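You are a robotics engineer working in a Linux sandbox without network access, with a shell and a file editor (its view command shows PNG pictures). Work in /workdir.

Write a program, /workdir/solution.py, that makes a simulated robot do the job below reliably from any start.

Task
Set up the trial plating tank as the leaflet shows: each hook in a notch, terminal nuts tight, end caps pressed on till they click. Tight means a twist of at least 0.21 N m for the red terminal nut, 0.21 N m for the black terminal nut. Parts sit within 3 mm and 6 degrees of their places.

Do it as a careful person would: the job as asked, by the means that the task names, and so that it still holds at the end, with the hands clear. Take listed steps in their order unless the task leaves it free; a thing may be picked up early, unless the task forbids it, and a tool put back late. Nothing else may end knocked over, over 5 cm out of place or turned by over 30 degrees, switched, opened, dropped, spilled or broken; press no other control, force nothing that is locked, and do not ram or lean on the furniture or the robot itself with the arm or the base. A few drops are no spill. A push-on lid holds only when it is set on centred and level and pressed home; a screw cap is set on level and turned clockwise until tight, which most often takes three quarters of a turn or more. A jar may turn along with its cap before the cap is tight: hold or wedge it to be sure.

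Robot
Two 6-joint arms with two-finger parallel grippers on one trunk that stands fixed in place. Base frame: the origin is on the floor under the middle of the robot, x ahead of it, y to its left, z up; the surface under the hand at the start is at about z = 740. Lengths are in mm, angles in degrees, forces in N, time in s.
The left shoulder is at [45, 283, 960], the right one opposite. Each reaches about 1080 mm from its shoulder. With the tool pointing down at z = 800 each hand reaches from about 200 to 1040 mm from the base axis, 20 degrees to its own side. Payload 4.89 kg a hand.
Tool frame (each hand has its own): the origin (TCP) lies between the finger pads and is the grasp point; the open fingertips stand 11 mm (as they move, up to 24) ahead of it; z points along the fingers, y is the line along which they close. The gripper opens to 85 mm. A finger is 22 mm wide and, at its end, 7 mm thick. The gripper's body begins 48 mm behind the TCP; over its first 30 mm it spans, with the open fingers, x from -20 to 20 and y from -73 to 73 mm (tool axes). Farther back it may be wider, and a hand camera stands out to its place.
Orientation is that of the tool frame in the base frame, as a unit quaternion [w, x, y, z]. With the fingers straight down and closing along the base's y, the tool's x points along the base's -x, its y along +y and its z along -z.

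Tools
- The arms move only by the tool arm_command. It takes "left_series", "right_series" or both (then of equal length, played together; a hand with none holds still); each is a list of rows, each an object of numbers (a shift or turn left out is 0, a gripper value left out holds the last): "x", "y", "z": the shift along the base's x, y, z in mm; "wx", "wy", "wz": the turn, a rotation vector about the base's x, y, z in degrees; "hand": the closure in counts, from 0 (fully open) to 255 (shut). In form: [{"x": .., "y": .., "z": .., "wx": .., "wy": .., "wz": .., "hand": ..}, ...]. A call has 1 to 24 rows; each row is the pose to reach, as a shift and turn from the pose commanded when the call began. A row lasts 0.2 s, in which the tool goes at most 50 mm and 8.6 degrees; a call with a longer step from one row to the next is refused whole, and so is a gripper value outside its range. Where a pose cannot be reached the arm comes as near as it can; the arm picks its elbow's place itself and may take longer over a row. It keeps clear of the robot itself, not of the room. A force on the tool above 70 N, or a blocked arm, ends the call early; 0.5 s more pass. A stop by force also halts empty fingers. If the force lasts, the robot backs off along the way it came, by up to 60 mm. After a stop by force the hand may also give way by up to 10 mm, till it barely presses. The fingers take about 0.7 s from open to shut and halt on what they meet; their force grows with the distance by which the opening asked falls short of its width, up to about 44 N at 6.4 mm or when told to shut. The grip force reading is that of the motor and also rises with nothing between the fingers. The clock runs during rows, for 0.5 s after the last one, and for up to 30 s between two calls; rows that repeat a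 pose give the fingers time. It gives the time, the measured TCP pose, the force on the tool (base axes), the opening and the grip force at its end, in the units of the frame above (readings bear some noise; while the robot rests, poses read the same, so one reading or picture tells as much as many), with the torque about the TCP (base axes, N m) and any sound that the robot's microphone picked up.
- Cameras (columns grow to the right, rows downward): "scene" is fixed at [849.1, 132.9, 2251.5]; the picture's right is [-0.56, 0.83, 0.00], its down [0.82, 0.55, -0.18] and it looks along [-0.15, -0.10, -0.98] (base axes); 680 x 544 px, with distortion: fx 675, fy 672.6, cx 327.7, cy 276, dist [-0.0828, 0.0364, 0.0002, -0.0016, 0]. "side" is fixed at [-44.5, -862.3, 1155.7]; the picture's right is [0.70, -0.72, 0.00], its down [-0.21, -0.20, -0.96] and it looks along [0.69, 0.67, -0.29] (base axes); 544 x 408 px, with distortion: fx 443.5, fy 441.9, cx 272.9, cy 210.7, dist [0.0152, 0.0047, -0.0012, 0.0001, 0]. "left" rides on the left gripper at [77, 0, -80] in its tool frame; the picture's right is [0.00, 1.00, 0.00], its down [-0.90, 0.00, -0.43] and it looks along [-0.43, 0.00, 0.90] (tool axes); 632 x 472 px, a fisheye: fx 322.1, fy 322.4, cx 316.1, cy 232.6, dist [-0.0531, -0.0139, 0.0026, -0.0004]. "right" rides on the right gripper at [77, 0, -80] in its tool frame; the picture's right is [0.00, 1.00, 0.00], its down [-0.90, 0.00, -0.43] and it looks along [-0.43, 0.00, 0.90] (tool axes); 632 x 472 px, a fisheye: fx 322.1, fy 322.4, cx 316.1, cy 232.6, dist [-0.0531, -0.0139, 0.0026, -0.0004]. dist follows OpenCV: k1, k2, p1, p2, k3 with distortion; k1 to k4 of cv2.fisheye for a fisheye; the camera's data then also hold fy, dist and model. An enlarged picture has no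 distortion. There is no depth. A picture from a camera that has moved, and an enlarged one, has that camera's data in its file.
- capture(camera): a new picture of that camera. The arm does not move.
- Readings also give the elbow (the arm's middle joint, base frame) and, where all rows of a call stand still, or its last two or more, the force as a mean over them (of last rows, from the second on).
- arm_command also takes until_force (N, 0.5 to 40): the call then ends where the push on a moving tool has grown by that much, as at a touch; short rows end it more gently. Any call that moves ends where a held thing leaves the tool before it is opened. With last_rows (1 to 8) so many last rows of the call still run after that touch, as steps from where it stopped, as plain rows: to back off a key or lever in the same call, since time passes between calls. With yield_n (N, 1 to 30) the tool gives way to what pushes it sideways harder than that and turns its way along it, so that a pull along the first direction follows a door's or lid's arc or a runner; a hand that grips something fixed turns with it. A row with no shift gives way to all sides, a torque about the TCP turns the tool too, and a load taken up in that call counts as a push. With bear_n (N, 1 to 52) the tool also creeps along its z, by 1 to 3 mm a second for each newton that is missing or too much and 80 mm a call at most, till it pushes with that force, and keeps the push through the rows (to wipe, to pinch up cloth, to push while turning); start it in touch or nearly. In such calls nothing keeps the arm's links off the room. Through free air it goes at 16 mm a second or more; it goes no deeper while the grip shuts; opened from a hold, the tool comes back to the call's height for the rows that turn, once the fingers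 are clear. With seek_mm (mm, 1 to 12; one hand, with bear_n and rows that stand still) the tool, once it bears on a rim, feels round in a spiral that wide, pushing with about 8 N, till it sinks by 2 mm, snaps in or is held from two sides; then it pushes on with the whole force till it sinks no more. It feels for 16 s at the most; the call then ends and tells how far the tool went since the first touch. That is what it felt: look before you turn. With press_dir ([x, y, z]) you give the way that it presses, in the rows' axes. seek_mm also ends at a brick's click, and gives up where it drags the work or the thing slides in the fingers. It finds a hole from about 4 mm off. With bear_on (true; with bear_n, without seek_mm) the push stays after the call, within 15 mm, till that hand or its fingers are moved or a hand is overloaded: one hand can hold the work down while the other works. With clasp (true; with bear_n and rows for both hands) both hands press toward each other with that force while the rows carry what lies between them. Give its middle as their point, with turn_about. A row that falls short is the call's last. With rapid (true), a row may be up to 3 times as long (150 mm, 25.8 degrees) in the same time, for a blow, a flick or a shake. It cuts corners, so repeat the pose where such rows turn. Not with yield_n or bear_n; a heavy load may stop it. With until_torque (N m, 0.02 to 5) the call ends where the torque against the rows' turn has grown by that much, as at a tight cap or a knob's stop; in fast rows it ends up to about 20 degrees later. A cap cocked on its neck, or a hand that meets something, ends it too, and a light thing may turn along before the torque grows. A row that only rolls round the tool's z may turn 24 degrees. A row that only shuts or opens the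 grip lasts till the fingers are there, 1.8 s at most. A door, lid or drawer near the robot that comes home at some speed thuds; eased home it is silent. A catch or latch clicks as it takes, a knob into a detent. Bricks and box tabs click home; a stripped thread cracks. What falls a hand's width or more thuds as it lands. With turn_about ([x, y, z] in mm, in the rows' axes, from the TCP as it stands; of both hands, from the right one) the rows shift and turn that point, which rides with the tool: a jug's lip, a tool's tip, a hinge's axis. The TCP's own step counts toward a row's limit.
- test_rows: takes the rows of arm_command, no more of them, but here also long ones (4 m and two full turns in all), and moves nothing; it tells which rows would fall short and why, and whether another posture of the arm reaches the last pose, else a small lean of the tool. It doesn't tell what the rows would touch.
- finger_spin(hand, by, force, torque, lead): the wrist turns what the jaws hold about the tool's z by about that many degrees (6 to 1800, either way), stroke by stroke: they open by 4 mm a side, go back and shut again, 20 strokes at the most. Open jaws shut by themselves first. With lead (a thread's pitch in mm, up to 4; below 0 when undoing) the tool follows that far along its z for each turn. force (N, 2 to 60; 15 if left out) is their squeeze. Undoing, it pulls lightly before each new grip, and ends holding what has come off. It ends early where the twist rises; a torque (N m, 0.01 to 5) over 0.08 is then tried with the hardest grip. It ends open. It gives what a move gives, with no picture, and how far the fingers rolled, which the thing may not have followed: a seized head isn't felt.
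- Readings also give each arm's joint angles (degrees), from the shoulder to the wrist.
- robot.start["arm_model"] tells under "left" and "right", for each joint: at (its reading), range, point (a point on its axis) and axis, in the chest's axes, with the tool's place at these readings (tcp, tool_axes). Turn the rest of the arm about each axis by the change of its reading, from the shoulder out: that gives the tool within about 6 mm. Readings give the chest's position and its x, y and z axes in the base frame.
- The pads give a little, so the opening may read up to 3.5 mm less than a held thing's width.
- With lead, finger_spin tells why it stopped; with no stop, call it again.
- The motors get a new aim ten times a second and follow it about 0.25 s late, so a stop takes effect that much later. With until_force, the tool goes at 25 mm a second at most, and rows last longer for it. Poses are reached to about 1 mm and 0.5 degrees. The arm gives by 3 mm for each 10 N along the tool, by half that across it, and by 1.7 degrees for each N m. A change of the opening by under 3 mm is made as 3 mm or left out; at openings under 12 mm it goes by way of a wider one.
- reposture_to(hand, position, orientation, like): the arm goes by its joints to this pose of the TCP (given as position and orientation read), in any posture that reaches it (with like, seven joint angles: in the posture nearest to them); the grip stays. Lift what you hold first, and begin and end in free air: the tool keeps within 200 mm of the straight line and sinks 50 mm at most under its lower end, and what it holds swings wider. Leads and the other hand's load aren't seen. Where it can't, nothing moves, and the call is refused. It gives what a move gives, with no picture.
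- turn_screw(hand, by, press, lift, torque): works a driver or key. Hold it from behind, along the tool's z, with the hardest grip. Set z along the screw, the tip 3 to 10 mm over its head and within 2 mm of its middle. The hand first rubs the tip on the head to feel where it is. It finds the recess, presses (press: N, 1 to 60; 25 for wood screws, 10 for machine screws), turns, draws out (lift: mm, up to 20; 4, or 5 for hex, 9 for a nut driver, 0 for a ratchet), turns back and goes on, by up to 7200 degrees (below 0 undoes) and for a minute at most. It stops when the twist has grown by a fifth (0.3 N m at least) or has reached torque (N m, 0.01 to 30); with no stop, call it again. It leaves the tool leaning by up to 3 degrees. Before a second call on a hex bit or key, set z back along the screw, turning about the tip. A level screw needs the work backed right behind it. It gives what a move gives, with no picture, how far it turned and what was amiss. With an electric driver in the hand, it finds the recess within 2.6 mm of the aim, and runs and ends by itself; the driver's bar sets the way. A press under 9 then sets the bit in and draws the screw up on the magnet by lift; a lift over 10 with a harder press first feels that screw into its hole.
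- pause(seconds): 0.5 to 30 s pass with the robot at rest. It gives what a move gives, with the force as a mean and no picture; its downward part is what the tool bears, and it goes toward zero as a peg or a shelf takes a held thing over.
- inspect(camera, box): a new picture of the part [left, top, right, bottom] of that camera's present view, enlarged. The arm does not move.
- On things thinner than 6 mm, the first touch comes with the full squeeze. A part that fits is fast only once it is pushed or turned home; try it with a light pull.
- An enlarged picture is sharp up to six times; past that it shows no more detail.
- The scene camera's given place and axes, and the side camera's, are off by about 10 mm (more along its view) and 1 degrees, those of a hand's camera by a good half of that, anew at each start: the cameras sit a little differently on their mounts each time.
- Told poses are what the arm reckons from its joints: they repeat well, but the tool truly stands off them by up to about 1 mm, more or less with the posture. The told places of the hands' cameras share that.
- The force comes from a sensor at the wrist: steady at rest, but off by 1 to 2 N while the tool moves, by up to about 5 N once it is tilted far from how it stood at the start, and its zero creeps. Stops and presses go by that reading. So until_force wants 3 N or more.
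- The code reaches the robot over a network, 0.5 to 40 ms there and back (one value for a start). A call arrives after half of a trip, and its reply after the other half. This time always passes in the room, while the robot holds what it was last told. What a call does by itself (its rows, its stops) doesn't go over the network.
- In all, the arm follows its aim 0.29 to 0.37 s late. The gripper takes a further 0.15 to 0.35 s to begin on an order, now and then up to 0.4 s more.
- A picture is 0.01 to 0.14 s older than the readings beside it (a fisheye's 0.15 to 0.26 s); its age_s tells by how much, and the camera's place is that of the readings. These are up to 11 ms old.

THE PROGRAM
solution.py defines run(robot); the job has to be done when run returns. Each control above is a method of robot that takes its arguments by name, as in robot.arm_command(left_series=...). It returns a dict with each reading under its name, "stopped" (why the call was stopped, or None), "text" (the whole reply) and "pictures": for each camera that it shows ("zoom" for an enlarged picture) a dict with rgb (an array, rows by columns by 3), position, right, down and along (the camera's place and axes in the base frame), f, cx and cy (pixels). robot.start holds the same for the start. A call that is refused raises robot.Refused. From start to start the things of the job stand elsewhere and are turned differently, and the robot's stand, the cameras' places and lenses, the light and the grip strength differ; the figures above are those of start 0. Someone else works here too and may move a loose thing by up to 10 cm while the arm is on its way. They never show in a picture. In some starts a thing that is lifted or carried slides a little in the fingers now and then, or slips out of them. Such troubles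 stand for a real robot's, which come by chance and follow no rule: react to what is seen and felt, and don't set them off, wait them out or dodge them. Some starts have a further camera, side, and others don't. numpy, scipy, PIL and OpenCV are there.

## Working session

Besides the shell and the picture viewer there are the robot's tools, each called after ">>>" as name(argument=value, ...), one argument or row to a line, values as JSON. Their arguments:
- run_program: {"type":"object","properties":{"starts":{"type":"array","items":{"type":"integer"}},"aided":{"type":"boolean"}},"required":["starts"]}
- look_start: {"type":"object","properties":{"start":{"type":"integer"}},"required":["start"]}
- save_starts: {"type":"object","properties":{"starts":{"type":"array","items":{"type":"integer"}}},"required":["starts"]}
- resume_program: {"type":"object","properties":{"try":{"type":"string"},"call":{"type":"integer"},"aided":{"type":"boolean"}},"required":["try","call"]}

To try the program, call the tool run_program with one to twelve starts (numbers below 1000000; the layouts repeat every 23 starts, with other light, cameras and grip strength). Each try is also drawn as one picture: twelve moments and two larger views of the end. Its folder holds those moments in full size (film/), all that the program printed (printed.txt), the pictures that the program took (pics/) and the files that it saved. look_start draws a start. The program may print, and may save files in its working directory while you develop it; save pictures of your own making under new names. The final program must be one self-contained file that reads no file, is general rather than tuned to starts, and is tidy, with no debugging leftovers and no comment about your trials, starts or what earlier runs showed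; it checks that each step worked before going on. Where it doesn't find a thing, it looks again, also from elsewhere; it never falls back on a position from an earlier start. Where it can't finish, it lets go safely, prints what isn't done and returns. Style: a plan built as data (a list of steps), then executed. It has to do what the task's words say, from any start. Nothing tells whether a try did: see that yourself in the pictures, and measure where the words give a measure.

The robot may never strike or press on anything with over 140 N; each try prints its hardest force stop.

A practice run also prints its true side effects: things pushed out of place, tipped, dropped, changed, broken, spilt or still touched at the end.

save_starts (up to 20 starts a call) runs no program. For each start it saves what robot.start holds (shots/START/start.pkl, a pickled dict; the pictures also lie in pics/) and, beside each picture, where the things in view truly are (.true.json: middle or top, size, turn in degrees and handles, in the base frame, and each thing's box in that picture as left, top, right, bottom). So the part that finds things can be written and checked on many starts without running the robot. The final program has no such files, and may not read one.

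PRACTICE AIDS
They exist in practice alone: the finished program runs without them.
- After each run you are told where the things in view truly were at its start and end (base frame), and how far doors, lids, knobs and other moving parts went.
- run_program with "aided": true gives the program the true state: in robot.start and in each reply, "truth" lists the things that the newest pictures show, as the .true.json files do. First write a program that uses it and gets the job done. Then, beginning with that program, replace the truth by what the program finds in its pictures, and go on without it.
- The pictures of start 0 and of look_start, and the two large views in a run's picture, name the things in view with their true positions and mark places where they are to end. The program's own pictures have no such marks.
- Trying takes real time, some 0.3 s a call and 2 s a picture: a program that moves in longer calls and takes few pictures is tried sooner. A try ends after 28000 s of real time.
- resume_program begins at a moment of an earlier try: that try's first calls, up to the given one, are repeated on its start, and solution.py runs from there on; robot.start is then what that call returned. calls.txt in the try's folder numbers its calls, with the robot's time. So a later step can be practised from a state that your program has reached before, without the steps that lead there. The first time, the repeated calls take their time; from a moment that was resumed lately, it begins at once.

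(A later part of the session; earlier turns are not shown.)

```bash
cd /workdir && cat src/70_grips.py
```

```text
# ---------------------------------------------------------------------------------------------
# Grips. A hold is the tool's pose in the frame of the part that it holds.
# ---------------------------------------------------------------------------------------------

ALL_ROUND = bearing(np.arange(0, 180, 15))
GAPE, NARROW_GAPE = 14.0, 7.0


def grip_sites(kind):
    """Where a part may be pinched: a point between the pads, the axes along which they may close, the width."""
    if kind in HANGERS:
        thickness = np.ptp(SHAPES[kind].boxes[-1, :, 1])
        return ([((0, y, z), [EX], 20) for y, z in ((0, 6), (2, -4), (9.7, -14), (9.7, -24))]
                + [((0, 9.8, z), [EX], 38) for z in (-47, -65, -88)]
                + [((0, 0, 0), [EY], 23.4)] + [((0, 9.8, z), [EY], thickness) for z in (-55, -85)])
    if kind in BARS:
        ridges = SHAPES[kind].boxes[3:, :, 0].mean(1)
        return ([((x, 0, 7), [EY], 13.2) for x in (0, -12, 12, -24, 24, -38, 38, -65, 65)]
                + [((x, 0, 7.5), [EZ], 15) for x in ridges])
    if kind in SMALL:
        height, width = SHAPES[kind].bounds[1, 2], 2 * SHAPES[kind].bounds[1, 0]
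        return [((0, 0, 0.62 * height), ALL_ROUND, width), ((0, 0, height / 2), [EZ], height)]
    head, rod = {"heater": (26, 13.6), "thermometer": (32, 5.9), "air pipe": (24, 7.8)}[kind]
    return [((0, 0, 18 if kind == "heater" else 9), ALL_ROUND, head)] + [((0, 0, z), ALL_ROUND[::2], rod) for z in (-30, -60)]


def opens_round(shape, holds, opening, margin):
    """At which holds the open fingers get round a shape with that much to spare."""
    balls, free = gripper_balls(opening, True), np.ones(len(holds), bool)
    for back in (0, 10, 22, 45):
        free[free] = (shape.distance(apply(holds[free] @ shift(z=-back), balls[:, :3])) - balls[:, 3]).min(1) >= margin
    return free


def looseness(kind, holds, width):
    """A cost for each hold, from how little of the pads touches the part; infinite if it cannot be had."""
    shape, tip = SHAPES[kind], finger_reach(width)
    pad = np.array([(x, 0, tip - z) for x in range(-10, 11, 2) for z in np.r_[0.5:8, 9:36:2]])
    touch = np.all([shape.distance(apply(holds, pad + EY * side * (width / 2 - 0.5))) < 0 for side in SIDES], 0)
    weight = touch / np.maximum(touch.sum(1, keepdims=True), 1)
    centre = weight @ pad
    grasp = np.sqrt((weight * norm(pad - centre[:, None]) ** 2).sum(1)) + 0.1
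    bite = (touch * (tip - pad[:, 2])).max(1) + 0.1
    lever = norm(apply(inverse(holds), shape.middle[None])[:, 0] - centre)
    cost = 7 / bite + (0.12 if kind in BARS else 0.025) * lever / grasp + 0.08 * np.abs(centre[:, 0])
    cost += 1.5 * (width < 3) + (kind in BARS) * np.minimum((lever / 28) ** 2, 1.5)
    usable = bite > 2
    usable[usable] = opens_round(shape, holds[usable], width + NARROW_GAPE, 2.5)
    return np.where(usable, cost, np.inf)


@cache
def grips(kind):
    """Holds, their widths and their costs."""
    found = []
    for anchor, axes, width in grip_sites(kind):
        ways = np.array([(apply(turn(axis, np.arange(0, 360, 15)), [EX if axis[2] else EZ])[:, 0], [axis] * 24) for axis in axes])
        z, y = ways.transpose(1, 0, 2, 3).reshape(2, -1, 3)
        depths = (-2, 1.5, 4, 7) if kind in SMALL + INSTRUMENTS else (0, 2, 3.5, 6, 10)
        holds = np.vstack([pose(frame(z, cross(y, z)), anchor + z * (depth - finger_reach(width))) for depth in depths])
        cost = looseness(kind, holds, width)
        holds, cost = holds[np.isfinite(cost)], cost[np.isfinite(cost)]
        found += [(holds @ turn(EZ, flip), np.full(len(cost), float(width)), cost) for flip in (0, 180)]
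    return tuple(np.concatenate(column) for column in zip(*found))


@cache
def attitudes():
    """Rotations of a tool that points anywhere from straight down to nearly level."""
    ways = np.array([bearing(a) * np.sin(t) - EZ * np.cos(t) for t in np.radians(np.arange(0.1, 76, 7.5))
                     for a in spread(0, 360, min(360, 9 / np.sin(t)))])
    R = (pose(frame(ways, (0.6, 0.1, 0.8)))[:, None] @ turn(EZ, np.arange(0, 360, 10)))[..., :3, :3].reshape(-1, 3, 3)
    return R[np.abs(R[:, 2, 1]) < 0.6]


def skewed_grips(part, admits):
    """Holds, widths and costs as from grips, but with the pads askew to the faces that they pinch.
    The part gives way or jams as they shut, so that these serve only to get it out into the open."""
    shape, found = part.shape, [(np.zeros((0, 4, 4)), [], [])]
    skin, R = shape.surface(0.6), part.pose[:3, :3].T @ attitudes()
    for anchor, axes, width in grip_sites(part.kind) + [((x, 0, 6), [EZ], 12) for x in (-10, 10) if part.kind in HANGERS]:
        axes = np.vstack([axes, np.negative(axes)])
        axes = axes[(R[:, :, 1] @ axes.T).argmax(1)]
        skew = angle_between(axes, R[:, :, 1])
        k = np.nonzero(skew < 47)[0]
        k = k[admits(part.pose @ pose(R[k], anchor) @ shift(z=-16), width)]
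        near = np.float32(skin - anchor)[norm(skin - anchor) < 40]
        x, y, z = np.float32(R[k]).transpose(2, 0, 1) @ near.T
        faces = [np.abs(axes[k] @ near.T - side * width / 2) < 0.8 for side in SIDES]
        lever = norm(shape.middle - anchor)
        for aside, depth in itertools.product((-6, 0, 6), (1, 4, 7, 11)):
            inside, well_inside = (np.abs(x - aside) < 11) & (z < depth), np.abs(x - aside) < 9
            ends = [np.where(inside, side * y, -99).max(1) for side in SIDES]
            bite = np.min([np.where(face & well_inside, depth - z, 0).max(1)
                           * (np.where(face & inside, side * y, -99).max(1) > end - 0.5)
                           for side, face, end in zip(SIDES, faces, ends)], 0)
            good = (bite > 3) & (sum(ends) < 70)
            spans = np.ceil(sum(ends)[good] / 3) * 3
            offsets = np.c_[np.full(len(spans), aside), (ends[1] - ends[0])[good] / 2, depth - finger_reach(spans)]
            found.append((pose(R[k[good]], anchor) @ pose(None, offsets), spans, skew[k[good]] / 15 + 8 / bite[good] + lever / 100))
    return tuple(np.concatenate(column) for column in zip(*found))


def squared(hold, width):
    """The turn, in a part's frame, that sets it square to the pads of a skewed hold."""
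    closing, pivot = hold[:3, 1], apply(hold, EZ * (finger_reach(width) - 4))
    axis = np.eye(3)[np.abs(closing).argmax()]
    R = Rotation.align_vectors([closing], [axis * np.sign(axis @ closing)])[0].as_matrix()
    return pose(R, pivot - R @ pivot)


def rests(kind):
    """The ways in which a part lies stable on the bench (which way is down in its frame), and how
    many further moves each of them calls for."""
    if kind in HANGERS:
        return [((0, -89, -20.5), 0), (EY, 0.3), ((47.5, 0, 9), 0.3), ((-47.5, 0, 9), 0.3)]
    if kind in BARS:
        return [(-EZ, 0), (EZ, 1)]
    around = bearing(np.arange(0, 360, 15))
    if kind in SMALL:
        return [(-EZ, 0), (EZ, 2)] + [(way, 1) for way in around]
    slope = {"heater": 0.068, "thermometer": 0.138, "air pipe": 0.047}[kind]
    return [(way - slope * EZ, 0) for way in around]


@dataclass(eq=False)
class Step:
    """Seat a part of a kind at a place in the tank's frame; steps with no kind clear and tidy the bench."""
    label: str
    kind: str = None
    place: tuple = None

    @property
    def turns(self):
        """How the part may be turned about the vertical."""
        return (0,) if self.kind in HANGERS else (0, 180) if self.kind in BARS + ("heater",) else range(0, 360, 15)

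    @property
    def entry(self):
        """How far over its seat the part is quite free."""
        return 125 if self.kind in HANGERS else 100 if self.kind in INSTRUMENTS else POST_TOP - self.place[2]

    @property
    def drops(self):
        """How far over its seat it may be let go."""
        return (0, 3, 6) if self.kind in HANGERS + INSTRUMENTS else (3.5,) if self.kind == "cap" else (0,)


@dataclass
class Move:
    """What to do next with a part: pick, seat, pass, rest or slide it. The part is to be at the pose,
    and the arm's tool at the hold, its fingers open by gape more than the width."""
    cost: float
    action: str = None
    part: Thing = None
    arm: Arm = None
    pose: np.ndarray = None
    hold: np.ndarray = None
    width: float = 0.0
    gape: float = GAPE
    drop: float = 0.0
    way_out: np.ndarray = None
    skewed: bool = False


NO_MOVE = Move(np.inf)
PASS_COST, REST_COST, HOVER = 2.0, 4.5, 25.0


def tilt_of(tools):
    return angle_between(tools[..., :3, 2], -EZ)


def strain(arm, tools, opening, stand_off, skip):
    """A cost for the tool at each pose, from its tilt and from how near it comes to things and
    to the joints' limits; infinite where it cannot be. A shift by stand_off must be free too, or
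    else the way back along the tool."""
    stand_off = -STAND_OFF * tools[:, :3, 2] if stand_off is None else stand_off
    world, q, cost = arm.rig.world, arm.joints(tools), (tilt_of(tools) / 55) ** 2
    cost += np.maximum(0, 1 - np.minimum(q - arm.limits[0], arm.limits[1] - q).min(1) / 15)
    cost[~np.isfinite(cost)] = np.inf
    balls, worst, snagged = gripper_balls(opening, True), np.full(len(tools), 9.0), np.zeros(len(tools), bool)
    for share in (0, 1, 0.15, 0.4, 0.7):
        k = np.nonzero(np.isfinite(cost))[0]
        there = moved(tools[k], share * np.broadcast_to(stand_off, (len(tools), 3))[k])
        centres = apply(there, balls[:, :3])
        gap = np.where((centres[..., 2] - balls[:, 3]).min(1) < world.top + 0.2, -1.0, 9.0)
        gap[gap > 0] = world.clearance(centres[gap > 0], balls[:, 3], skip, 5, bench=False, clutter=False)
        if share in (0, 1):
            links = arm.clearance(arm.joints(there[gap > 1]), False, opening, skip, links_only=not share)
            gap[gap > 1] = np.where(links > 6, gap[gap > 1], -1)
            snagged[k[gap > 1]] |= world.snags(centres[gap > 1, ::3], balls[::3, 3])
        worst[k] = np.minimum(worst[k], gap)
        cost[worst < 1] = np.inf
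    return cost + 0.3 * np.maximum(4.5 - worst, 0) + 2.5 * snagged


def share_well(hold, width, theirs, their_width, margin):
    """Can a gripper come, shut and open at their hold while another has this hold on the same part?"""
    own, fingers, to_own = gripper_balls(width, True), finger_shape(width), inverse(hold) @ theirs
    for gape, back in ((GAPE, 0), (0, 0), (GAPE, 25)):
        balls = gripper_balls(their_width + gape, True)
        centres = apply(to_own @ shift(z=-back), balls[:, :3])
        if ((fingers.distance(centres) - balls[:, 3]).min() < margin
                or (cdist(centres, own[:, :3]) - balls[:, 3:] - own[:, 3]).min() < margin):
            return False
    return True


def cheapest(moves):
    return min(moves, key=lambda move: move.cost, default=NO_MOVE)


def along_legs(legs):
    """Shifts, about 5 mm apart, along a way."""
    corners = np.cumsum(legs, 0)
    return np.vstack([np.linspace(a, b, int(norm(b - a) / 5) + 2)[1:] for a, b in zip([0 * EZ, *corners], corners)])


class Planner:
    """Chooses the moves that take one part to the seat of a step; with no step, to a free place on the bench."""

    def __init__(self, rig, part, step=None, skewed=False):
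        self.rig, self.world, self.part, self.step, self.skewed = rig, rig.world, part, step, skewed
        self.skip, self._takers, self._part_costs = (part,), {}, {}
        self.holds, self.widths, self.costs = skewed_grips(part, self.admits) if skewed else grips(part.kind)
        if part.seat and part.kind in SMALL:
            self.costs = np.where(self.suits(self.holds, self.widths), self.costs, np.inf)

    def admits(self, tools, opening):
        """A rough test: which tool poses are within reach and not deep in anything."""
        balls, free = gripper_balls(opening), np.any([arm.reaches(tools) for arm in self.rig.arms], 0)
        free[free] = self.world.clearance(apply(tools[free], balls[:, :3]), balls[:, 3], self.skip, 3, clutter=False) > -12
        return free

    # --- what to do with the part in hand

    def seating(self, arm, hold, width):
        """The best way to seat the part with this hold."""
        step = self.step
        if step is None or not self.suits(hold[None], width)[0]:
            return NO_MOVE
        seats = self.world.tank.pose @ shift(*step.place) @ turn(EZ, np.array(step.turns))
        for drop in step.drops:
            tools = moved(seats, drop * EZ) @ hold
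            cost = strain(arm, tools, width + 10, (step.entry + HOVER) * EZ, self.skip) + 0.15 * drop
            usable = np.isfinite(cost)
            cost[usable] = np.maximum(cost[usable], strain(arm, tools[usable], width + 10, None, self.skip))
            if np.isfinite(cost).any():
                effort = np.nan_to_num(np.abs(arm.joints(tools)[:, 5])) / 400
                return Move(cost.min(), "seat", self.part, arm, seats[(cost + effort).argmin()], hold, width, drop=drop)
        return NO_MOVE

    def suits(self, holds, widths):
        """Which holds can seat this kind of part at all."""
        kind, tilt = self.part.kind, tilt_of(holds)
        tips = holds[:, :3, 3] + holds[:, :3, 2] * np.reshape(finger_reach(widths), (-1, 1))
        if kind in SMALL:
            return (tilt < 4) & (tips[:, 2] > 6) & (norm(tips[:, :2]) < (1.8 if kind in NUTS else 6))
        if kind in BARS:
            return (tilt < 50) & (np.abs(holds[:, 1, 1]) > 0.9) & (np.abs(tips[:, 0]) < 30)
        return (tilt < 50) & (tips[:, 2] > (-15 if kind in HANGERS else -4))

    def takers(self, arm):
        """The best ways for an arm to seat the part if it may take it as it likes."""
        if arm not in self._takers:
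            options = np.nonzero(self.suits(self.holds, self.widths))[0] if self.step else np.zeros(0, int)
            if len(self.step.turns if self.step else ()) > 2:
                options = options[np.abs(self.holds[options, 1, 1]) > 0.999]
            merit = self.costs[options] + (tilt_of(self.holds[options]) / 55) ** 2
            moves = ((k, self.seating(arm, self.holds[k], self.widths[k])) for k in options[np.argsort(merit)][:240])
            found = ((move.cost + self.costs[k] + self.mistrust(move.hold), move) for k, move in moves if move.action)
            self._takers[arm] = sorted(itertools.islice(found, 120 if self.part.kind in BARS else 14), key=lambda pair: pair[0])
        return self._takers[arm]

    def passing(self, arm, hold, width, limit):
        """The best way to hand the part to the other arm for seating."""
        rolls = turn(EZ, np.arange(0, 360, 45) if self.step and len(self.step.turns) > 2 else np.zeros(1))
        tries, margin = 0, 1.2 if arm.held else 2.8
        for cost, taker in self.takers(arm.other):
            if cost + PASS_COST >= limit or tries > 5:
                break
            for theirs in rolls @ taker.hold:
                if share_well(hold, width, theirs, taker.width, margin) and share_well(theirs, taker.width, hold, width, margin):
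                    tries += 1
                    strain, where = self.meeting(arm, hold, width, theirs, taker.width)
                    if np.isfinite(strain):
                        return Move(cost + PASS_COST + strain, "pass", self.part, arm.other, where, theirs, taker.width)
        return NO_MOVE

    def meeting(self, arm, hold, width, theirs, their_width):
        """Cost and pose of the part at which both arms can have their holds on it."""
        level = frame(-(hold[:3, 2] + theirs[:3, 2]) + 1e-3, hold[:3, 2] - theirs[:3, 2] + 1e-3 * EX).T
        turns = np.array([turn(EZ, np.arange(0, 360, 20)) @ turn(EX, a) @ turn(EY, b) @ pose(level)
                          for a in (0, -35, 35, -70, 70) for b in (0, -25, 25)]).reshape(-1, 4, 4)
        places = np.array([(max(400, self.world.front + 120) + x, y, self.world.top + z)
                           for x in (0, 100) for y in (0, -150, 150) for z in (170, 280)])
        poses = moved(turns @ shift(*-self.part.shape.middle), places[:, None]).reshape(-1, 4, 4)
        over_tank = (np.abs(apply(inverse(self.world.tank.pose), places)[:, :2]) < (190, 150)).all(1)
        cost = np.repeat((places[:, 2] - self.world.top) / 500 + over_tank, len(turns))
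        sides = ((arm, hold, width), (arm.other, theirs, their_width))
        for one, its, _ in sides:
            for tools in (poses @ its, poses @ its @ shift(z=-STAND_OFF)):
                q = one.joints(tools)
                cost += 0.1 * (tilt_of(tools) / 55) ** 2 + np.maximum(0, 1 - np.minimum(q - one.limits[0], one.limits[1] - q).min(1) / 20)
        wrists = [(poses @ its @ shift(z=-TOOL_LENGTH))[:, 1, 3] * one.side for one, its, _ in sides]
        cost += np.maximum(0, sum(wrists) + 100) / 60 + self.whim(len(cost))
        best = np.argsort(cost)[:min(60, np.isfinite(cost).sum())]
        for k in np.array_split(best, 4):
            if not len(k):
                break
            joints = [one.joints(poses[k] @ its) for one, its, _ in sides]
            (a, a_sizes), (b, b_sizes) = (one.balls(q, size + GAPE, False) for (one, _, size), q in zip(sides, joints))
            apart = norm(a[:, :, None] - b[:, None]) - a_sizes[:, None] - b_sizes
            gap = np.minimum(apart[:, :LINKS].min((1, 2)), apart[:, :, :LINKS].min((1, 2)))
            for one, its, size in sides:
                for back in (0, STAND_OFF):
                    gap = np.minimum(gap, one.clearance(one.joints(poses[k] @ its @ shift(z=-back)), False, size + GAPE, self.skip))
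            gap = np.minimum(gap, self.world.clearance(apply(poses[k], self.part.shape.sparse_skin), 0, self.skip))
            if gap.max() > 25:
                return cost[k[(gap > 25).argmax()]], poses[k[(gap > 25).argmax()]]
        return np.inf, None

    @cached_property
    def free_places(self):
        """The two roomiest places near the front of the bench."""
        nearest = max(350, self.world.front + 100)
        cells = np.array([(nearest + x, y, self.world.top + 8) for x in range(0, 170, 25) for y in range(-500, 500, 25)])
        room = [replace(thing, pose=thing.home).distance(cells) for thing in self.world.things if thing.home is not None]
        room = np.min([*room, self.world.gaps(cells, 0, self.skip, 150, bench=False)], 0)
        merit = room - np.abs(cells[:, :2] - (nearest + 70, 0)) @ (0.1, 0.08)
        first = cells[merit.argmax()]
        return first, cells[(merit - 1e3 * (norm(cells - first) < 180)).argmax()]

    def resting(self, arm, hold, width):
        """The best way to put the part down where it is easy to take up again; at worst just as it hangs."""
        shape, balls, poses, cost = self.part.shape, gripper_balls(width + GAPE, True), [], []
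        for down, further in rests(self.part.kind) + [(hold[:3, 2], 3)]:
            lying = pose(frame(-unit(down), (0.6, 0.1, 0.8)).T) @ shift(*-shape.middle)
            lying = moved(lying, EZ * (1 - apply(lying, shape.skin)[:, 2].min()))
            tool = lying @ hold
            rise, slope = max(0, 0.5 + (balls[:, 3] - apply(tool, balls[:, :3])[:, 2]).max()), abs(tool[2, 1])
            if tilt_of(tool) < 78 and slope < 0.7 and rise < 15:
                poses += [moved(turn(EZ, np.arange(0, 360, 30)) @ lying, (*place[:2], self.world.top + rise))
                          for place in self.free_places]
                futile = self.part.rests * bool(self.step) * (3 if abs(lying[2, 2] - self.part.pose[2, 2]) < 0.3 else 1)
                cost += [REST_COST * (1 + further) + futile + slope + rise / (1 if self.part.kind in SMALL else 8)] * 24
        if not poses:
            return NO_MOVE
        poses, cost = np.vstack(poses), np.array(cost)
        cost += 0.15 * np.maximum(0, 30 - self.world.clearance(apply(poses, shape.sparse_skin), 0, self.skip, bench=False))
        cost += strain(arm, poses @ hold, width + GAPE, None, self.skip) + self.whim(len(cost))
        return Move(cost.min(), "rest", self.part, arm, poses[cost.argmin()], hold, width) if np.isfinite(cost.min()) else NO_MOVE

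    def onward(self, arm, hold, width, limit=np.inf):
        """The best next move for an arm that has this hold on the part."""
        best = self.seating(arm, hold, width)
        best = replace(best, cost=best.cost + self.mistrust(hold))
        if min(best.cost, limit) > PASS_COST + 0.5:
            best = cheapest([best, self.passing(arm, hold, width, min(best.cost, limit))])
        if min(best.cost, limit) > REST_COST:
            best = cheapest([best, self.resting(arm, hold, width)])
        return best

    def mistrust(self, holds):
        """A cost for holds like those that have failed."""
        return sum(1.5 * np.exp(-norm(holds[..., :3, 3] - failed[:3, 3]) / 12) for failed in self.part.failed)

    def whim(self, count):
        """Random costs, so that a move that has not helped is not planned just the same again."""
        return self.rig.random.random(count) * min(len(self.part.failed) + self.part.rests, 4) / 2

    # --- getting the part out

    @cached_property
    def holders(self):
        """The stand or the tank, if the part is an instrument that sticks in one of their holes."""
        rod = apply(self.part.pose, np.linspace(0, self.part.shape.bounds[0, 2], 30)[:, None] * EZ)
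        return [thing for thing in self.world.all("stand", "tank") if self.part.kind in INSTRUMENTS and thing.distance(rod).min() < -1.5]

    @cached_property
    def ways(self):
        """Ways out to try, as tuples of legs, the plainest first."""
        lengthwise = self.part.pose[:3, 2] * np.sign(self.part.pose[2, 2])
        if self.holders:
            return [(tuple(lengthwise * 125),)]
        nearest = min(self.world.all(*FIXTURES), key=lambda fixture: fixture.distance(self.part.middle)[0])
        ways = [[lift * EZ] for lift in (70, 140)] + [[3 * EZ, run * lengthwise, 70 * EZ] for run in (50, 130)]
        ways += [[rise * EZ, run * way, lift * EZ] for run in (12, 40, 90, 160) for rise in (4, 22, 50) for lift in (70, 140)
                 for way in bearing(heading(nearest.pose) + np.arange(0, 360, 30))]
        return [tuple(map(tuple, legs)) for legs in ways]

    def part_cost(self, legs):
        """What it costs to move the part alone along the legs: it may brush loose parts, and nothing else."""
        if legs not in self._part_costs:
            skin, shifts, loose = self.part.skin, along_legs(legs), self.world.loose
            skip, cost = [self.part, *loose, *self.holders], np.inf
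            allowed = self.world.clearance(skin, 0, skip, 2, bench=False, clutter=False) - 1
            if (self.world.clearance(skin + shifts[-1], 0, self.skip, 12) > 10
                    and self.world.clearance(skin + shifts[:, None], 0, skip, 2, bench=False, clutter=False).min() > allowed):
                brushed = self.world.clearance(skin + shifts[:, None], 0, [self.part, *self.world.without(*loose)], 2,
                                               bench=False, clutter=False).min() < -1
                cost = norm(np.array(legs)).sum() / 400 + 0.15 * len(legs) + 2 * brushed
            self._part_costs[legs] = cost
        return self._part_costs[legs]

    def way_out(self, arm, hold, width):
        """Cost and corners (as shifts) of the best way to take the part out into free air."""
        tool, balls, best = self.part.pose @ hold, gripper_balls(width, True), (np.inf, None)
        skip = [self.part, *self.world.loose]
        turned_skin = apply(self.part.pose @ squared(hold, width), self.part.shape.skin) if self.skewed else None
        backward = [] if self.holders else [((0, 0, 5), tuple(-130 * tool[:3, 2]))]
        for number, legs in enumerate(self.ways[:2] + backward + self.ways[2:]):
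            if best[0] < 1 + number / 40:
                break
            cost = self.part_cost(legs)
            if cost >= best[0]:
                continue
            shifts = along_legs(legs)
            tools = moved(tool, shifts[::-2])
            if (arm.reaches(tools).all() and arm.clearance(arm.joints(tools[:1]), False, width, self.skip)[0] > 4
                    and self.world.clearance(apply(tools, balls[:, :3]), balls[:, 3], skip, 3, clutter=False).min() > 0.2
                    and not (self.skewed and self.world.clearance(turned_skin + shifts[shifts[:, 2] > 55, None], 0, skip, 3,
                                                                  bench=False, clutter=False).min(initial=3) < 1)):
                best = cost, np.cumsum(legs, 0)
        return best

    def approaches(self, numbers):
        """Those of the numbered holds at which the open fingers can get: cost, arm, number and gape."""
        options, tools = [], self.part.pose @ self.holds[numbers]
        for arm, width in itertools.product(self.rig.arms, np.unique(self.widths[numbers])):
            k = np.nonzero(self.widths[numbers] == width)[0]
            for gape, extra in ((GAPE, 0), (NARROW_GAPE, 1)):
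                cost = strain(arm, tools[k], width + gape, None, self.skip) + self.costs[numbers[k]] + extra
                cost += 3 * np.abs(tools[k, 2, 1]) * (abs(self.part.pose[2, 2]) < 0.3) + self.mistrust(self.holds[numbers[k]])
                options += [(c, arm, j, gape) for c, j in zip(cost, numbers[k]) if np.isfinite(c)]
                k = k[~np.isfinite(cost)]
        return options

    def picking(self):
        """The best way to pick the part up from where it lies."""
        tools, best, tried, onwards = self.part.pose @ self.holds, NO_MOVE, [], {}
        numbers = np.nonzero((tilt_of(tools) < 80) & (np.abs(tools[:, 2, 1]) < 0.6))[0]
        numbers = numbers[np.argsort(self.costs[numbers] + self.mistrust(self.holds[numbers]))]
        least_onward = np.where(self.suits(self.holds, self.widths), 0, PASS_COST) if self.step else np.full(len(tools), REST_COST)
        for batch in np.array_split(numbers, len(numbers) // 3000 + 1):
            options = [] if best.action else self.approaches(batch)
            for cost, arm, k, gape in sorted(options, key=lambda option: option[0] + least_onward[option[2]]):
                hold, width = self.holds[k], self.widths[k]
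                if cost + least_onward[k] >= best.cost or len(tried) > 100:
                    break
                if not opens_round(self.part.shape, hold[None], width + gape, 1)[0] or any(
                        one is arm and dot(hold[:3, :3], other[:3, :3]).min() > 0.99 and norm(hold[:3, 3] - other[:3, 3]) < 9
                        for one, other in tried):
                    continue
                likeness = arm, *inverse(hold)[:3, 2 * (self.part.kind in SMALL):].round(1).flat
                if likeness not in onwards:
                    onwards[likeness] = self.onward(arm, hold, width, best.cost - cost).cost
                    tried += [(arm, hold)] * bool(np.isfinite(onwards[likeness]))
                if cost + onwards[likeness] < best.cost:
                    extra, way_out = self.way_out(arm, hold, width)
                    best = cheapest([best, Move(cost + onwards[likeness] + extra, "pick", self.part, arm, self.part.pose, hold,
                                                width, gape, way_out=way_out, skewed=self.skewed)])
        return best
```

```bash
cd /workdir && cat src/78_inspect.py src/30_world.py src/90_job.py; cat w/x1.py; cat w/lib.py
```

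```text
# ---------------------------------------------------------------------------------------------
# Measuring parts in the fingers and in their seats
# ---------------------------------------------------------------------------------------------

ON_BENCH, LEVEL = (4, 4, 0.7, 1, 1, 5), (4, 4, 0.05, 0.01, 0.01, 1)
CLOSING_IN, PLAIN = (2, 1.2, 0.7, 0.5), 0.33


def some_points(thing, count=40):
    return apply(thing.pose, thing.shape.points[::max(1, len(thing.shape.points) // count)])


def slips(part, pads, views, others):
    """The likeliest poses that a part may have slid and swung to between the pads."""
    steps, thin = np.arange(-12, 13, 3), max(1, len(part.shape.points) // 60)
    shifts = np.array([(x, 0, z) for x in steps for z in steps if np.hypot(x, z) < 13]) @ pads[:3, :3].T
    swings = np.arange(-30, 31, 10) if part.kind in SMALL else np.arange(-60, 61, 4)
    swung, found = pads @ turn(EY, swings) @ inverse(pads) @ part.pose, np.zeros((len(swings), len(shifts)))
    for (k, T), view in itertools.product(enumerate(swung), views):
        points, tangents = visible_edges(part.shape, T, view, others, thin)
        inner = view.holds(apply(T, points), 60)
        found[k] += np.nan_to_num(glance(points[inner], tangents[inner], moved(T, shifts), view, 1.8)) / (1 + 10 / (inner.sum() + 0.1))
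    return distinct(moved(swung[:, None], shifts).reshape(-1, 4, 4)[np.argsort(-found.ravel())], part.shape, 4)


class Inspector:
    """A hand's own camera tells little along its line of sight, so the other hand's looks on from the side."""

    def __init__(self, rig, scout):
        self.rig, self.scout, self.world = rig, scout, rig.world

    def sight(self, arm, part):
        """Is a part still where it was seen? Mends its pose."""
        view = arm.picture(some_points(part), 30)
        T, tally = fit(part.shape, part.pose, [view], self.world.without(part), CLOSING_IN, ON_BENCH)
        there = support(tally) > PLAIN and norm(apply(T, part.shape.middle) - part.middle) < 3
        part.pose = rolled(part.kind, T, [view], self.world.without(part)) if there else part.pose
        return there

    def unshifted(self, arm):
        """Does the part sit in the fingers as it did, as far as the hand's own camera can tell?"""
        part, view = arm.load, arm.picture(some_points(arm.load), 30)
        T, tally = fit(part.shape, part.pose, [view], self.world.things, CLOSING_IN, (2, 0.7, 1, 1, 3, 1), arm.pose[:3, :3])
        return support(tally) > 0.4 and alike(T, part.pose)

    def post_watcher(self, arm, spot=None):
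        """Send the other arm to see the part in this one's hand, and a spot too. Gives the arms that see it."""
        points = frame_points = some_points(arm.load)
        if spot is not None:
            points, frame_points = (np.vstack([points, disc(spot + 2 * EZ, radius)]) for radius in (15, 50))
        own_eye = (arm.pose @ arm.mount)[:3, 3]
        for T in self.scout.viewpoints(arm.other, points, frame_points, 2, [own_eye], (), arm.hand)[0]:
            with suppress(Setback):
                arm.other.travel(T)
                return [arm, arm.other]
        arm.other.park()
        return [arm]

    def pictures(self, arms, part, spot=None):
        points = some_points(part) if spot is None else np.vstack([some_points(part), disc(spot, 45)])
        return [arm.picture(points, 30) for arm in arms]

    def gauge(self, arm, views, guesses=()):
        """Measure how the part sits in the fingers. Tells whether it was seen."""
        part, others, pads = arm.load, self.world.things, arm.pose @ shift(z=finger_reach(arm.width) - 5)
        slack = (4, 0.7, 4, 1.5, 3, 1.5) if part.kind in SMALL else (8, 1, 8, 10, 20, 10)
        slack = slack if len(views) > 1 else (2, 0.7, 1, 1, 4, 1)
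        mirrored = twins(part.kind, part.pose)[1:2] if part.kind in HANGERS and len(views) > 1 else ()
        found = [fit(part.shape, T, views, others, CLOSING_IN, slack, pads[:3, :3], pads[:3, 3])
                 for T in (part.pose, *guesses, *mirrored, *slips(part, pads, views, others))]
        scores = [support(tally) - 0.04 * bool(k) for k, (_, tally) in enumerate(found)]
        if max(scores) > PLAIN:
            arm.grip = inverse(arm.pose) @ rolled(part.kind, found[np.argmax(scores)][0], views, others)
        return max(scores) > PLAIN

    def bar_at(self, step):
        return next((bar for bar in self.world.all(*BARS) if bar.seat and bar.seat.place[1] == step.place[1]), None)

    def base(self, step):
        """What the seat of a step is measured from."""
        return step.kind in HANGERS and self.bar_at(step) or self.world.tank

    def align(self, views, base, spot):
        """Make the views agree with the first about where a base stands, round a spot. Gives how far
        that is from where it was thought to be, or None if it is not seen."""
        others = self.world.without(base) + [arm.load for arm in self.rig.arms if arm.held]
        T, tally = fit(base.shape, base.pose, views, others, (2.5, 1.5, 0.8, 0.5), LEVEL, pivot=spot)
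        if support(tally) < PLAIN:
            return None
        seen = [fit(base.shape, T, [view], others, CLOSING_IN[1:], (1, 1, 0.05, 0.01, 0.01, 0.1), pivot=spot)[0] for view in views]
        for view, its in zip(views, seen):
            view.pose = seen[0] @ inverse(its) @ view.pose
        return seen[0] @ inverse(base.pose)

    def sits(self, T, step):
        """Is this pose of a part well within what is allowed for the place of a step?"""
        local = inverse(self.world.tank.pose @ shift(*step.place)) @ T
        angle = angle_between(local[:3, 2], EZ) if len(step.turns) > 2 else min(differ(local, turn(EZ, a))[1] for a in step.turns)
        return norm(local[:3, 3]) < 2.6 and angle < 5

    def on_post(self, part, step):
        local = inverse(self.world.tank.pose @ shift(*step.place)) @ part.pose
        return norm(local[:2, 3]) < 3 and local[2, 3] < (4 if part.kind == "cap" else 10) and local[2, 2] > 0.99

    def shows_seated(self, part, views):
        drift = self.align(views, self.base(part.seat), part.pose[:3, 3])
        if drift is None:
            return False
        T, tally = fit(part.shape, drift @ part.pose, views, self.world.without(part), CLOSING_IN, (3, 3, 3, 3, 3, 8),
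                       pivot=part.pose[:3, 3])
        T = rolled(part.kind, T, views, self.world.without(part))
        return support(tally) > PLAIN - 0.05 and self.sits(inverse(drift) @ T, part.seat)

    def verify(self, part, views):
        """Is a part in its seat? Looks from further sides if these views leave a doubt; if amiss, it counts as loose."""
        if not self.shows_seated(part, views):
            frame_points = np.vstack([some_points(part), disc(part.pose[:3, 3], 50)])
            if not self.shows_seated(part, self.scout.look(some_points(part), 4, frame_points, (), (part,))):
                part.seat = None
                self.scout.confirm(part)
        return bool(part.seat)

    def review(self):
        """Check again all that merely hangs or stands in its seat."""
        parts = [part for part in self.world.all(*INSTRUMENTS, *HANGERS) if part.seat]
        tops = np.array([apply(part.pose, (0, 0, part.shape.bounds[1, 2])) for part in parts])
        views = self.scout.look(tops + EZ, 4, some_points(self.world.tank))
        for part in parts:
            self.verify(part, views)


# ---------------------------------------------------------------------------------------------
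# What is known of the bench, for keeping clear of it
# ---------------------------------------------------------------------------------------------

class World:
    """The bench top, the things found on it, and clutter: points on whatever else stands there."""

    def __init__(self):
        self.top, self.things, self.clutter = BENCH, [], None

    def all(self, *kinds):
        return [thing for thing in self.things if thing.kind in kinds]

    @property
    def tank(self):
        return self.all("tank")[0]

    @property
    def wall(self):
        shelves = self.all("shelf")
        return shelves[0].pose[0, 3] + 225 if shelves else self.tank.middle[0] + 400

    @property
    def front(self):
        """Where the bench ends toward the robot."""
        return self.wall - BENCH_DEPTH

    def in_tank(self, point, height=DECK - 15):
        return bool((np.abs(apply(inverse(self.tank.pose), point)) < (118, 96, height)).all())

    @property
    def strays(self):
        """The loose parts that lie in the tank or on it."""
        places = {part: np.abs(apply(inverse(self.tank.pose), part.middle)) for part in self.loose}
        return [part for part, (x, y, z) in places.items() if self.in_tank(part.middle) or x < 170 and y < 125 and z > DECK - 15]

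    def burdens(self, part):
        """The loose parts that lie on a part and would be lifted with it."""
        lifted = part.skin + np.outer((3, 6, 9, 12), EZ)[:, None]
        gaps = {other: other.distance(part.skin).min() for other in self.loose if other is not part}
        return [other for other, gap in gaps.items() if gap < 4 and other.distance(lifted).min() < min(gap, 0) - 0.7]

    def perilous(self, points):
        """From which points a falling part might go into the tank, bounce far, or miss the bench."""
        local = apply(inverse(self.tank.pose), points)
        return (np.abs(local[..., :2] - (0, -20)) < (145, 115)).all(-1) | (local[..., 2] > 290) | (points[..., 0] < self.front + 80)

    def without(self, *things):
        return [thing for thing in self.things if thing not in things]

    @property
    def loose(self):
        return [thing for thing in self.all(*STOCK) if thing.kind not in FIXTURES and not thing.seat]

    def riders(self, fixture):
        """What goes along when a fixture is slid."""
        seated = [thing for thing in self.things if thing.seat and fixture.kind == "tank"]
        return seated + [part for part in self.loose if fixture.distance(part.skin).min() < 3 and (
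            np.abs(apply(inverse(fixture.pose), part.middle)[:2]) < fixture.shape.bounds[1, :2]).all()]

    def carry(self, fixture, T):
        """Give a fixture a new pose, and its riders with it."""
        change = T @ inverse(fixture.pose)
        for thing in [fixture, *self.riders(fixture)]:
            thing.pose = change @ thing.pose

    @contextmanager
    def supposing(self, gone=()):
        """Think some things away for a while; any change of poses meanwhile is undone too."""
        things, poses = self.things, [thing.pose for thing in self.things]
        self.things = self.without(*gone)
        try:
            yield
        finally:
            self.things = things
            for thing, T in zip(things, poses):
                thing.pose = T

    def gaps(self, centres, radii, skip=(), far=30.0, bench=True, clutter=True):
        """Distance (far at most) from each ball to the nearest obstacle."""
        points = centres.reshape(-1, 3).astype(np.float32)
        sizes = np.broadcast_to(radii, centres.shape[:-1]).ravel().astype(np.float32)
        gap = np.minimum(points[:, 2] - self.top - sizes, far) if bench else np.full(len(points), float(far))
        if not len(points):
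            return gap.reshape(centres.shape[:-1])
        low, high = (points - sizes[:, None]).min(0) - far, (points + sizes[:, None]).max(0) + far
        for thing in self.without(*skip):
            half = np.abs(thing.pose[:3, :3]) @ (thing.shape.bounds[1] - thing.shape.middle)
            middle = thing.middle
            if (middle - half > high).any() or (middle + half < low).any():
                continue
            near = np.nonzero(np.abs(points[:, 2] - middle[2]) < half[2] + sizes + far)[0]
            near = near[(np.abs(points[near, :2] - middle[:2]) < half[:2] + sizes[near, None] + far).all(1)]
            if len(near):
                gap[near] = np.minimum(gap[near], thing.distance(points[near]) - sizes[near])
        if clutter and self.clutter is not None:
            distance = self.clutter.query(points, distance_upper_bound=far + sizes.max())[0]
            gap = np.minimum(gap, distance - sizes)
        return gap.reshape(centres.shape[:-1])

    def clearance(self, centres, radii, skip=(), far=30.0, **options):
        return self.gaps(centres, radii, skip, far, **options).min(-1, initial=far)

    def snags(self, centres, radii):
        """Which sets of balls touch clutter."""
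        return self.clearance(centres, radii, self.things, 1, bench=False) < 0


# ---------------------------------------------------------------------------------------------
# The job, in the leaflet's order
# ---------------------------------------------------------------------------------------------

ON_BAR, IN_NOTCH = DECK + BAR_END, DECK + 10.7
CLEAR = Step("parts that lie too near the tank moved into the open while it is empty")
TIDY = Step("whatever was slid aside back in its place")
PLAN = [
    CLEAR,
    TIDY,
    Step("heater in its hole", "heater", (-70, HOLE_Y, DECK)),
    Step("thermometer in its hole", "thermometer", (0, HOLE_Y, DECK)),
    Step("air pipe in its hole", "air pipe", (70, HOLE_Y, DECK)),
    Step("front anode bar", "anode bar", (0, FRONT_Y, DECK)),
    Step("cathode bar", "cathode bar", (0, MIDDLE_Y, DECK)),
    Step("back anode bar", "anode bar", (0, BACK_Y, DECK)),
    Step("front red nut", "red nut", (POST_X, FRONT_Y, ON_BAR)),
    Step("black nut", "black nut", (-POST_X, MIDDLE_Y, ON_BAR)),
    Step("back red nut", "red nut", (POST_X, BACK_Y, ON_BAR)),
    Step("front end cap", "cap", (-POST_X, FRONT_Y, ON_BAR)),
    Step("middle end cap", "cap", (POST_X, MIDDLE_Y, ON_BAR)),
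    Step("back end cap", "cap", (-POST_X, BACK_Y, ON_BAR)),
    *(Step(f"panel at {x} mm", "panel", (x, MIDDLE_Y, IN_NOTCH)) for x in (-60, 0, 60)),
    *(Step(f"{name} anode at {x} mm", "anode", (x, y, IN_NOTCH))
      for name, y in (("front", FRONT_Y), ("back", BACK_Y)) for x in (-40, 40)),
    TIDY,
]


def run(robot):
    rig = Rig(robot)
    scout = Scout(rig)
    worker = Worker(rig, scout)
    try:
        scout.survey()
        for _ in range(3):
            for step in PLAN:
                worker.do(step)
            worker.inspector.review()
            scout.mind_rack()
            if all(map(worker.done, PLAN)):
                break
    except (Setback, Impasse) as trouble:
        print(f"Stopped early: {trouble}.")
    worker.wind_up()
    left = [step.label for step in PLAN[2:] if not worker.done(step)]
    print(f"Not done: {', '.join(left)}." if left else "The tank is set up.")

_survey=Scout.survey
def _cached(self):
    import os
    rig=self.rig; f='/workdir/cache/%s.pkl'%_key(rig.robot.start); _RIG[:]=[rig]
    if os.path.exists(f):
        S=_pickle.load(open(f,'rb'))
        for a,c in zip(rig.arms,S['cal']): a.mount,a.zeros=c
        rig.world.things=[Thing(k,SHAPES[k],T,sc) for k,T,sc,_ in S['things']]; rig.world.top=S['top']; rig.world.clutter=cKDTree(S['clutter'])
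    else:
        _survey(self); dump(rig,f[:-4])
    dump(rig,'survey'); trace('missing',str(self.missing()))
Scout.survey=_cached
_run=run
def run(robot):
    try: _run(robot)
    except Exception: trace(_tb.format_exc()); print(_tb.format_exc()[-400:])
    dump(_RIG[0]); print(int(_time.time()-_T0),int(_time.process_time()),_CALLS[0],len(_LOG['views'])); trace('END')
import glob,json,pickle,sys,time,os,types
sys.path.insert(0,'/workdir/w')
import mk
open('/workdir/w/_sol.py','w').write(mk.source())
from _sol import *
import _sol as sol
from sheet import sheet
np.set_printoptions(precision=2,suppress=True,linewidth=170)
def loadview(f,arm,pos,opening=85):
    j=json.load(open(f[:-3]+'json')); j['rgb']=cv2.imread(f)[:,:,::-1].copy(); v=View(j,arm.name,pose(frame(j['along'],j['right'])@MOUNT[:3,:3].T,pos)); v.name=f
    v.blinds=[Thing('fingers',finger_shape(opening),None)]; arm.place(v); return v
def draw(v,things,others=(),crop=None,up=1):
    im=v.rgb[:,:,::-1].copy(); im=cv2.resize(im,None,fx=up,fy=up,interpolation=cv2.INTER_CUBIC); allp=[]
    for k,t in enumerate(things):
        p,_=visible_edges(t.shape,t.pose,v,[o for o in others if o is not t])
        px=(v.project(apply(t.pose,p))[0]+0.5)*up-0.5; allp+=list(px)
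        for q in px: cv2.circle(im,tuple((q*16).astype(int)),20,[(255,0,255),(0,255,0),(255,128,0),(0,0,255)][k%4],-1,cv2.LINE_AA,4)
    if crop and allp:
        a=np.array(allp); c=(a.min(0)+a.max(0))/2; h=int((a.max(0)-a.min(0)).max()/2*1.15+10)
        im=cv2.getRectSubPix(im,(2*h,2*h),tuple(map(float,c)))
    return im
def truth(s):
    seen={}
    for f in glob.glob(f'/workdir/shots/{s%23}/pics/*.true.json'):
        for th in json.load(open(f))['things']: seen[(th['name'],tuple(th['centre']))]=th
    return list(seen.values())
class FakeRobot:
    def __init__(s,k): s.start=pickle.load(open(f'/workdir/shots/{k%23}/start.pkl','rb'))
def startof(d): return int(d.rstrip('/').split('start')[-1])
def loadrun(d):
    """uncalibrated views of a survey run: rig, overview views, finger views"""
    rig=Rig(FakeRobot(startof(d))); fs=sorted(glob.glob(d+'/pics/*zoom.png'),key=lambda f:int(os.path.basename(f).split('_')[0]))
    if os.path.exists(d+'/log.json'): meta=json.load(open(d+'/log.json'))['views']
    else: meta=[dict(hand=m[0],tag='over',opening=85,pos=m[1][0]) for m in pickle.load(open(d+'/views.pkl','rb'))]
    out={}
    for f,m in zip(fs,meta):
        v=loadview(f,rig.arms[m['hand']=='left'],m['pos'],m['opening']); v.meta=m; out.setdefault(m['tag'],[]).append(v)
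    return rig,out
def plot_lines(L,W,things=(),out='w/a.png',x=(330,1130),y=(-750,600),s=1.4,pts=None):
    im=np.full((int((x[1]-x[0])*s),int((y[1]-y[0])*s),3),255,np.uint8)
    P=lambda X:(np.stack([y[1]-X[...,1],x[1]-X[...,0]],-1)*s*16).astype(int)
    for X,w in zip(L,W):
        c=cv2.applyColorMap(np.uint8([[np.clip((X[:,2].mean()-735)/160*255,0,255)]]),cv2.COLORMAP_TURBO)[0,0].tolist(); p=P(X)
        cv2.line(im,tuple(p[0]),tuple(p[1]),c,1,cv2.LINE_AA,4)
    if pts is not None:
        for p in P(pts): cv2.circle(im,tuple(p),16,(0,160,0),-1,cv2.LINE_AA,4)
    for t in things:
        for p in P(apply(t.pose,t.shape.points)): cv2.circle(im,tuple(p),10,(255,0,255),-1,cv2.LINE_AA,4)
        cv2.putText(im,'%s %.2f'%(t.kind[:7],t.score),tuple(P(t.middle)//16),0,0.4,(0,0,0),1)
    if out: cv2.imwrite(out,im)
    return im

def prepared(d):
    """calibrated overview with its lines (cached)"""
    rig,V=loadrun(d); views=V['over']
    if not os.path.exists(d+'/prep.pkl'):
        calibrate(rig.arms,views); L,W=raise_lines(views,BENCH); pickle.dump(([(a.mount,a.zeros) for a in rig.arms],L,W),open(d+'/prep.pkl','wb'))
    cal,L,W=pickle.load(open(d+'/prep.pkl','rb'))
    for a,c in zip(rig.arms,cal): a.mount,a.zeros=c
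    for vs in V.values():
        for v in vs: rig.arms[v.hand=='left'].place(v)
    return rig,V,L,W
def load_things(rig,d,drop=()):
    rig.world.things=[Thing(k,SHAPES[k],T,s) for k,T,s in pickle.load(open(d+'/things.pkl','rb')) if k not in drop]; rig.world.top=rig.world.tank.pose[2,3]
def replay(d,state='state'):
    """rig with the run's calibration and things, and its views"""
    rig,V=loadrun(d); S=pickle.load(open(d+'/'+state+'.pkl','rb'))
    for a,c in zip(rig.arms,S['cal']): a.mount,a.zeros=c
    for vs in V.values():
        for v in vs: rig.arms[v.hand=='left'].place(v)
    rig.world.things=[Thing(k,SHAPES[k],T,s) for k,T,s,_ in S['things']]; rig.world.top=S['top']
    rig.world.clutter=None if S['clutter'] is None else cKDTree(S['clutter'])
    V['all']=sorted(sum(V.values(),[]),key=lambda v:v.meta['call'])
    return rig,V
NAMES={'trial tank':'tank','nickel anode':'anode','brass test panel':'panel','immersion heater':'heater','stem thermometer':'thermometer','red terminal nut':'red nut','end cap':'cap','black terminal nut':'black nut'}
def compare(world,s):
    out=[]
    for th in truth(s):
        k=NAMES.get(th['name'],th['name']); c=[t for t in world.all(k)]
        if not c: out.append(f'{k}:MISSING {th["centre"]}'); continue
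        t=min(c,key=lambda t:norm(t.middle-th['centre'])); e=norm(t.middle-th['centre']); ti=angle_between(t.pose[:3,2],EZ)-th['tilt']
        if e>3 or abs(ti)>6: out.append(f"{k}{th['centre']} tilt {th['tilt']}: off {e:.0f} {ti:.0f}")
    return out
def surveyof(s): return [d for d in sorted(glob.glob(f'/workdir/runs/01[12]_start{s}'))][-1]
def keyof(start): return '%d_%d_%d'%(start['left_position'][0]*10,start['right_position'][1]*10,start['pictures']['scene']['position'][0]*10)
def world_of(s):
    rig=Rig(FakeRobot(s)); f=f'/workdir/cache/{keyof(rig.robot.start)}.pkl'; S=pickle.load(open(f if os.path.exists(f) else surveyof(s)+'/state.pkl','rb'))
    for a,c in zip(rig.arms,S['cal']): a.mount,a.zeros=c
    rig.world.things=[Thing(k,SHAPES[k],T,sc) for k,T,sc,_ in S['things']]; rig.world.top=S['top']; rig.world.clutter=cKDTree(S['clutter']); return rig
def place_arm(arm,T,opening=None):
    r=arm.rig.readings=dict(arm.rig.readings); r[arm.name+'_position']=T[:3,3]; r[arm.name+'_orientation']=Rotation.from_matrix(T[:3,:3]).as_quat(scalar_first=True)
    if opening is not None: r[arm.name+'_opening']=opening
def at(run,call):
    """rig as it was at a call of a traced run"""
    d=glob.glob('/workdir/runs/'+run)[0]; rig=Rig(FakeRobot(startof(d))); f=open(d+'/snaps.pkl','rb'); S=None
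    while True:
        try: s=pickle.load(f)
        except EOFError: break
        if s['call']>call: break
        if 'things' in s: S=s
        last=s
    base=pickle.load(open(d+'/survey.pkl','rb')); rig.world.top=base['top']; rig.world.clutter=cKDTree(base['clutter'])
    def mk(t): return Thing(t['kind'],SHAPES[t['kind']],t['pose'],t['score'],None if t['seat'] is None else PLAN[t['seat']],False,t['failed'],t['rests'],t['home'])
    rig.world.things=[mk(t) for t in S['things']]; rig.readings=last['readings']
    for a,c,h in zip(rig.arms,base['cal'],last['arms']):
        a.mount,a.zeros=c; a.held=None if h[0] is None else mk(h[0]); a.grip,a.width,a.firm=h[1:]
    return rig
```

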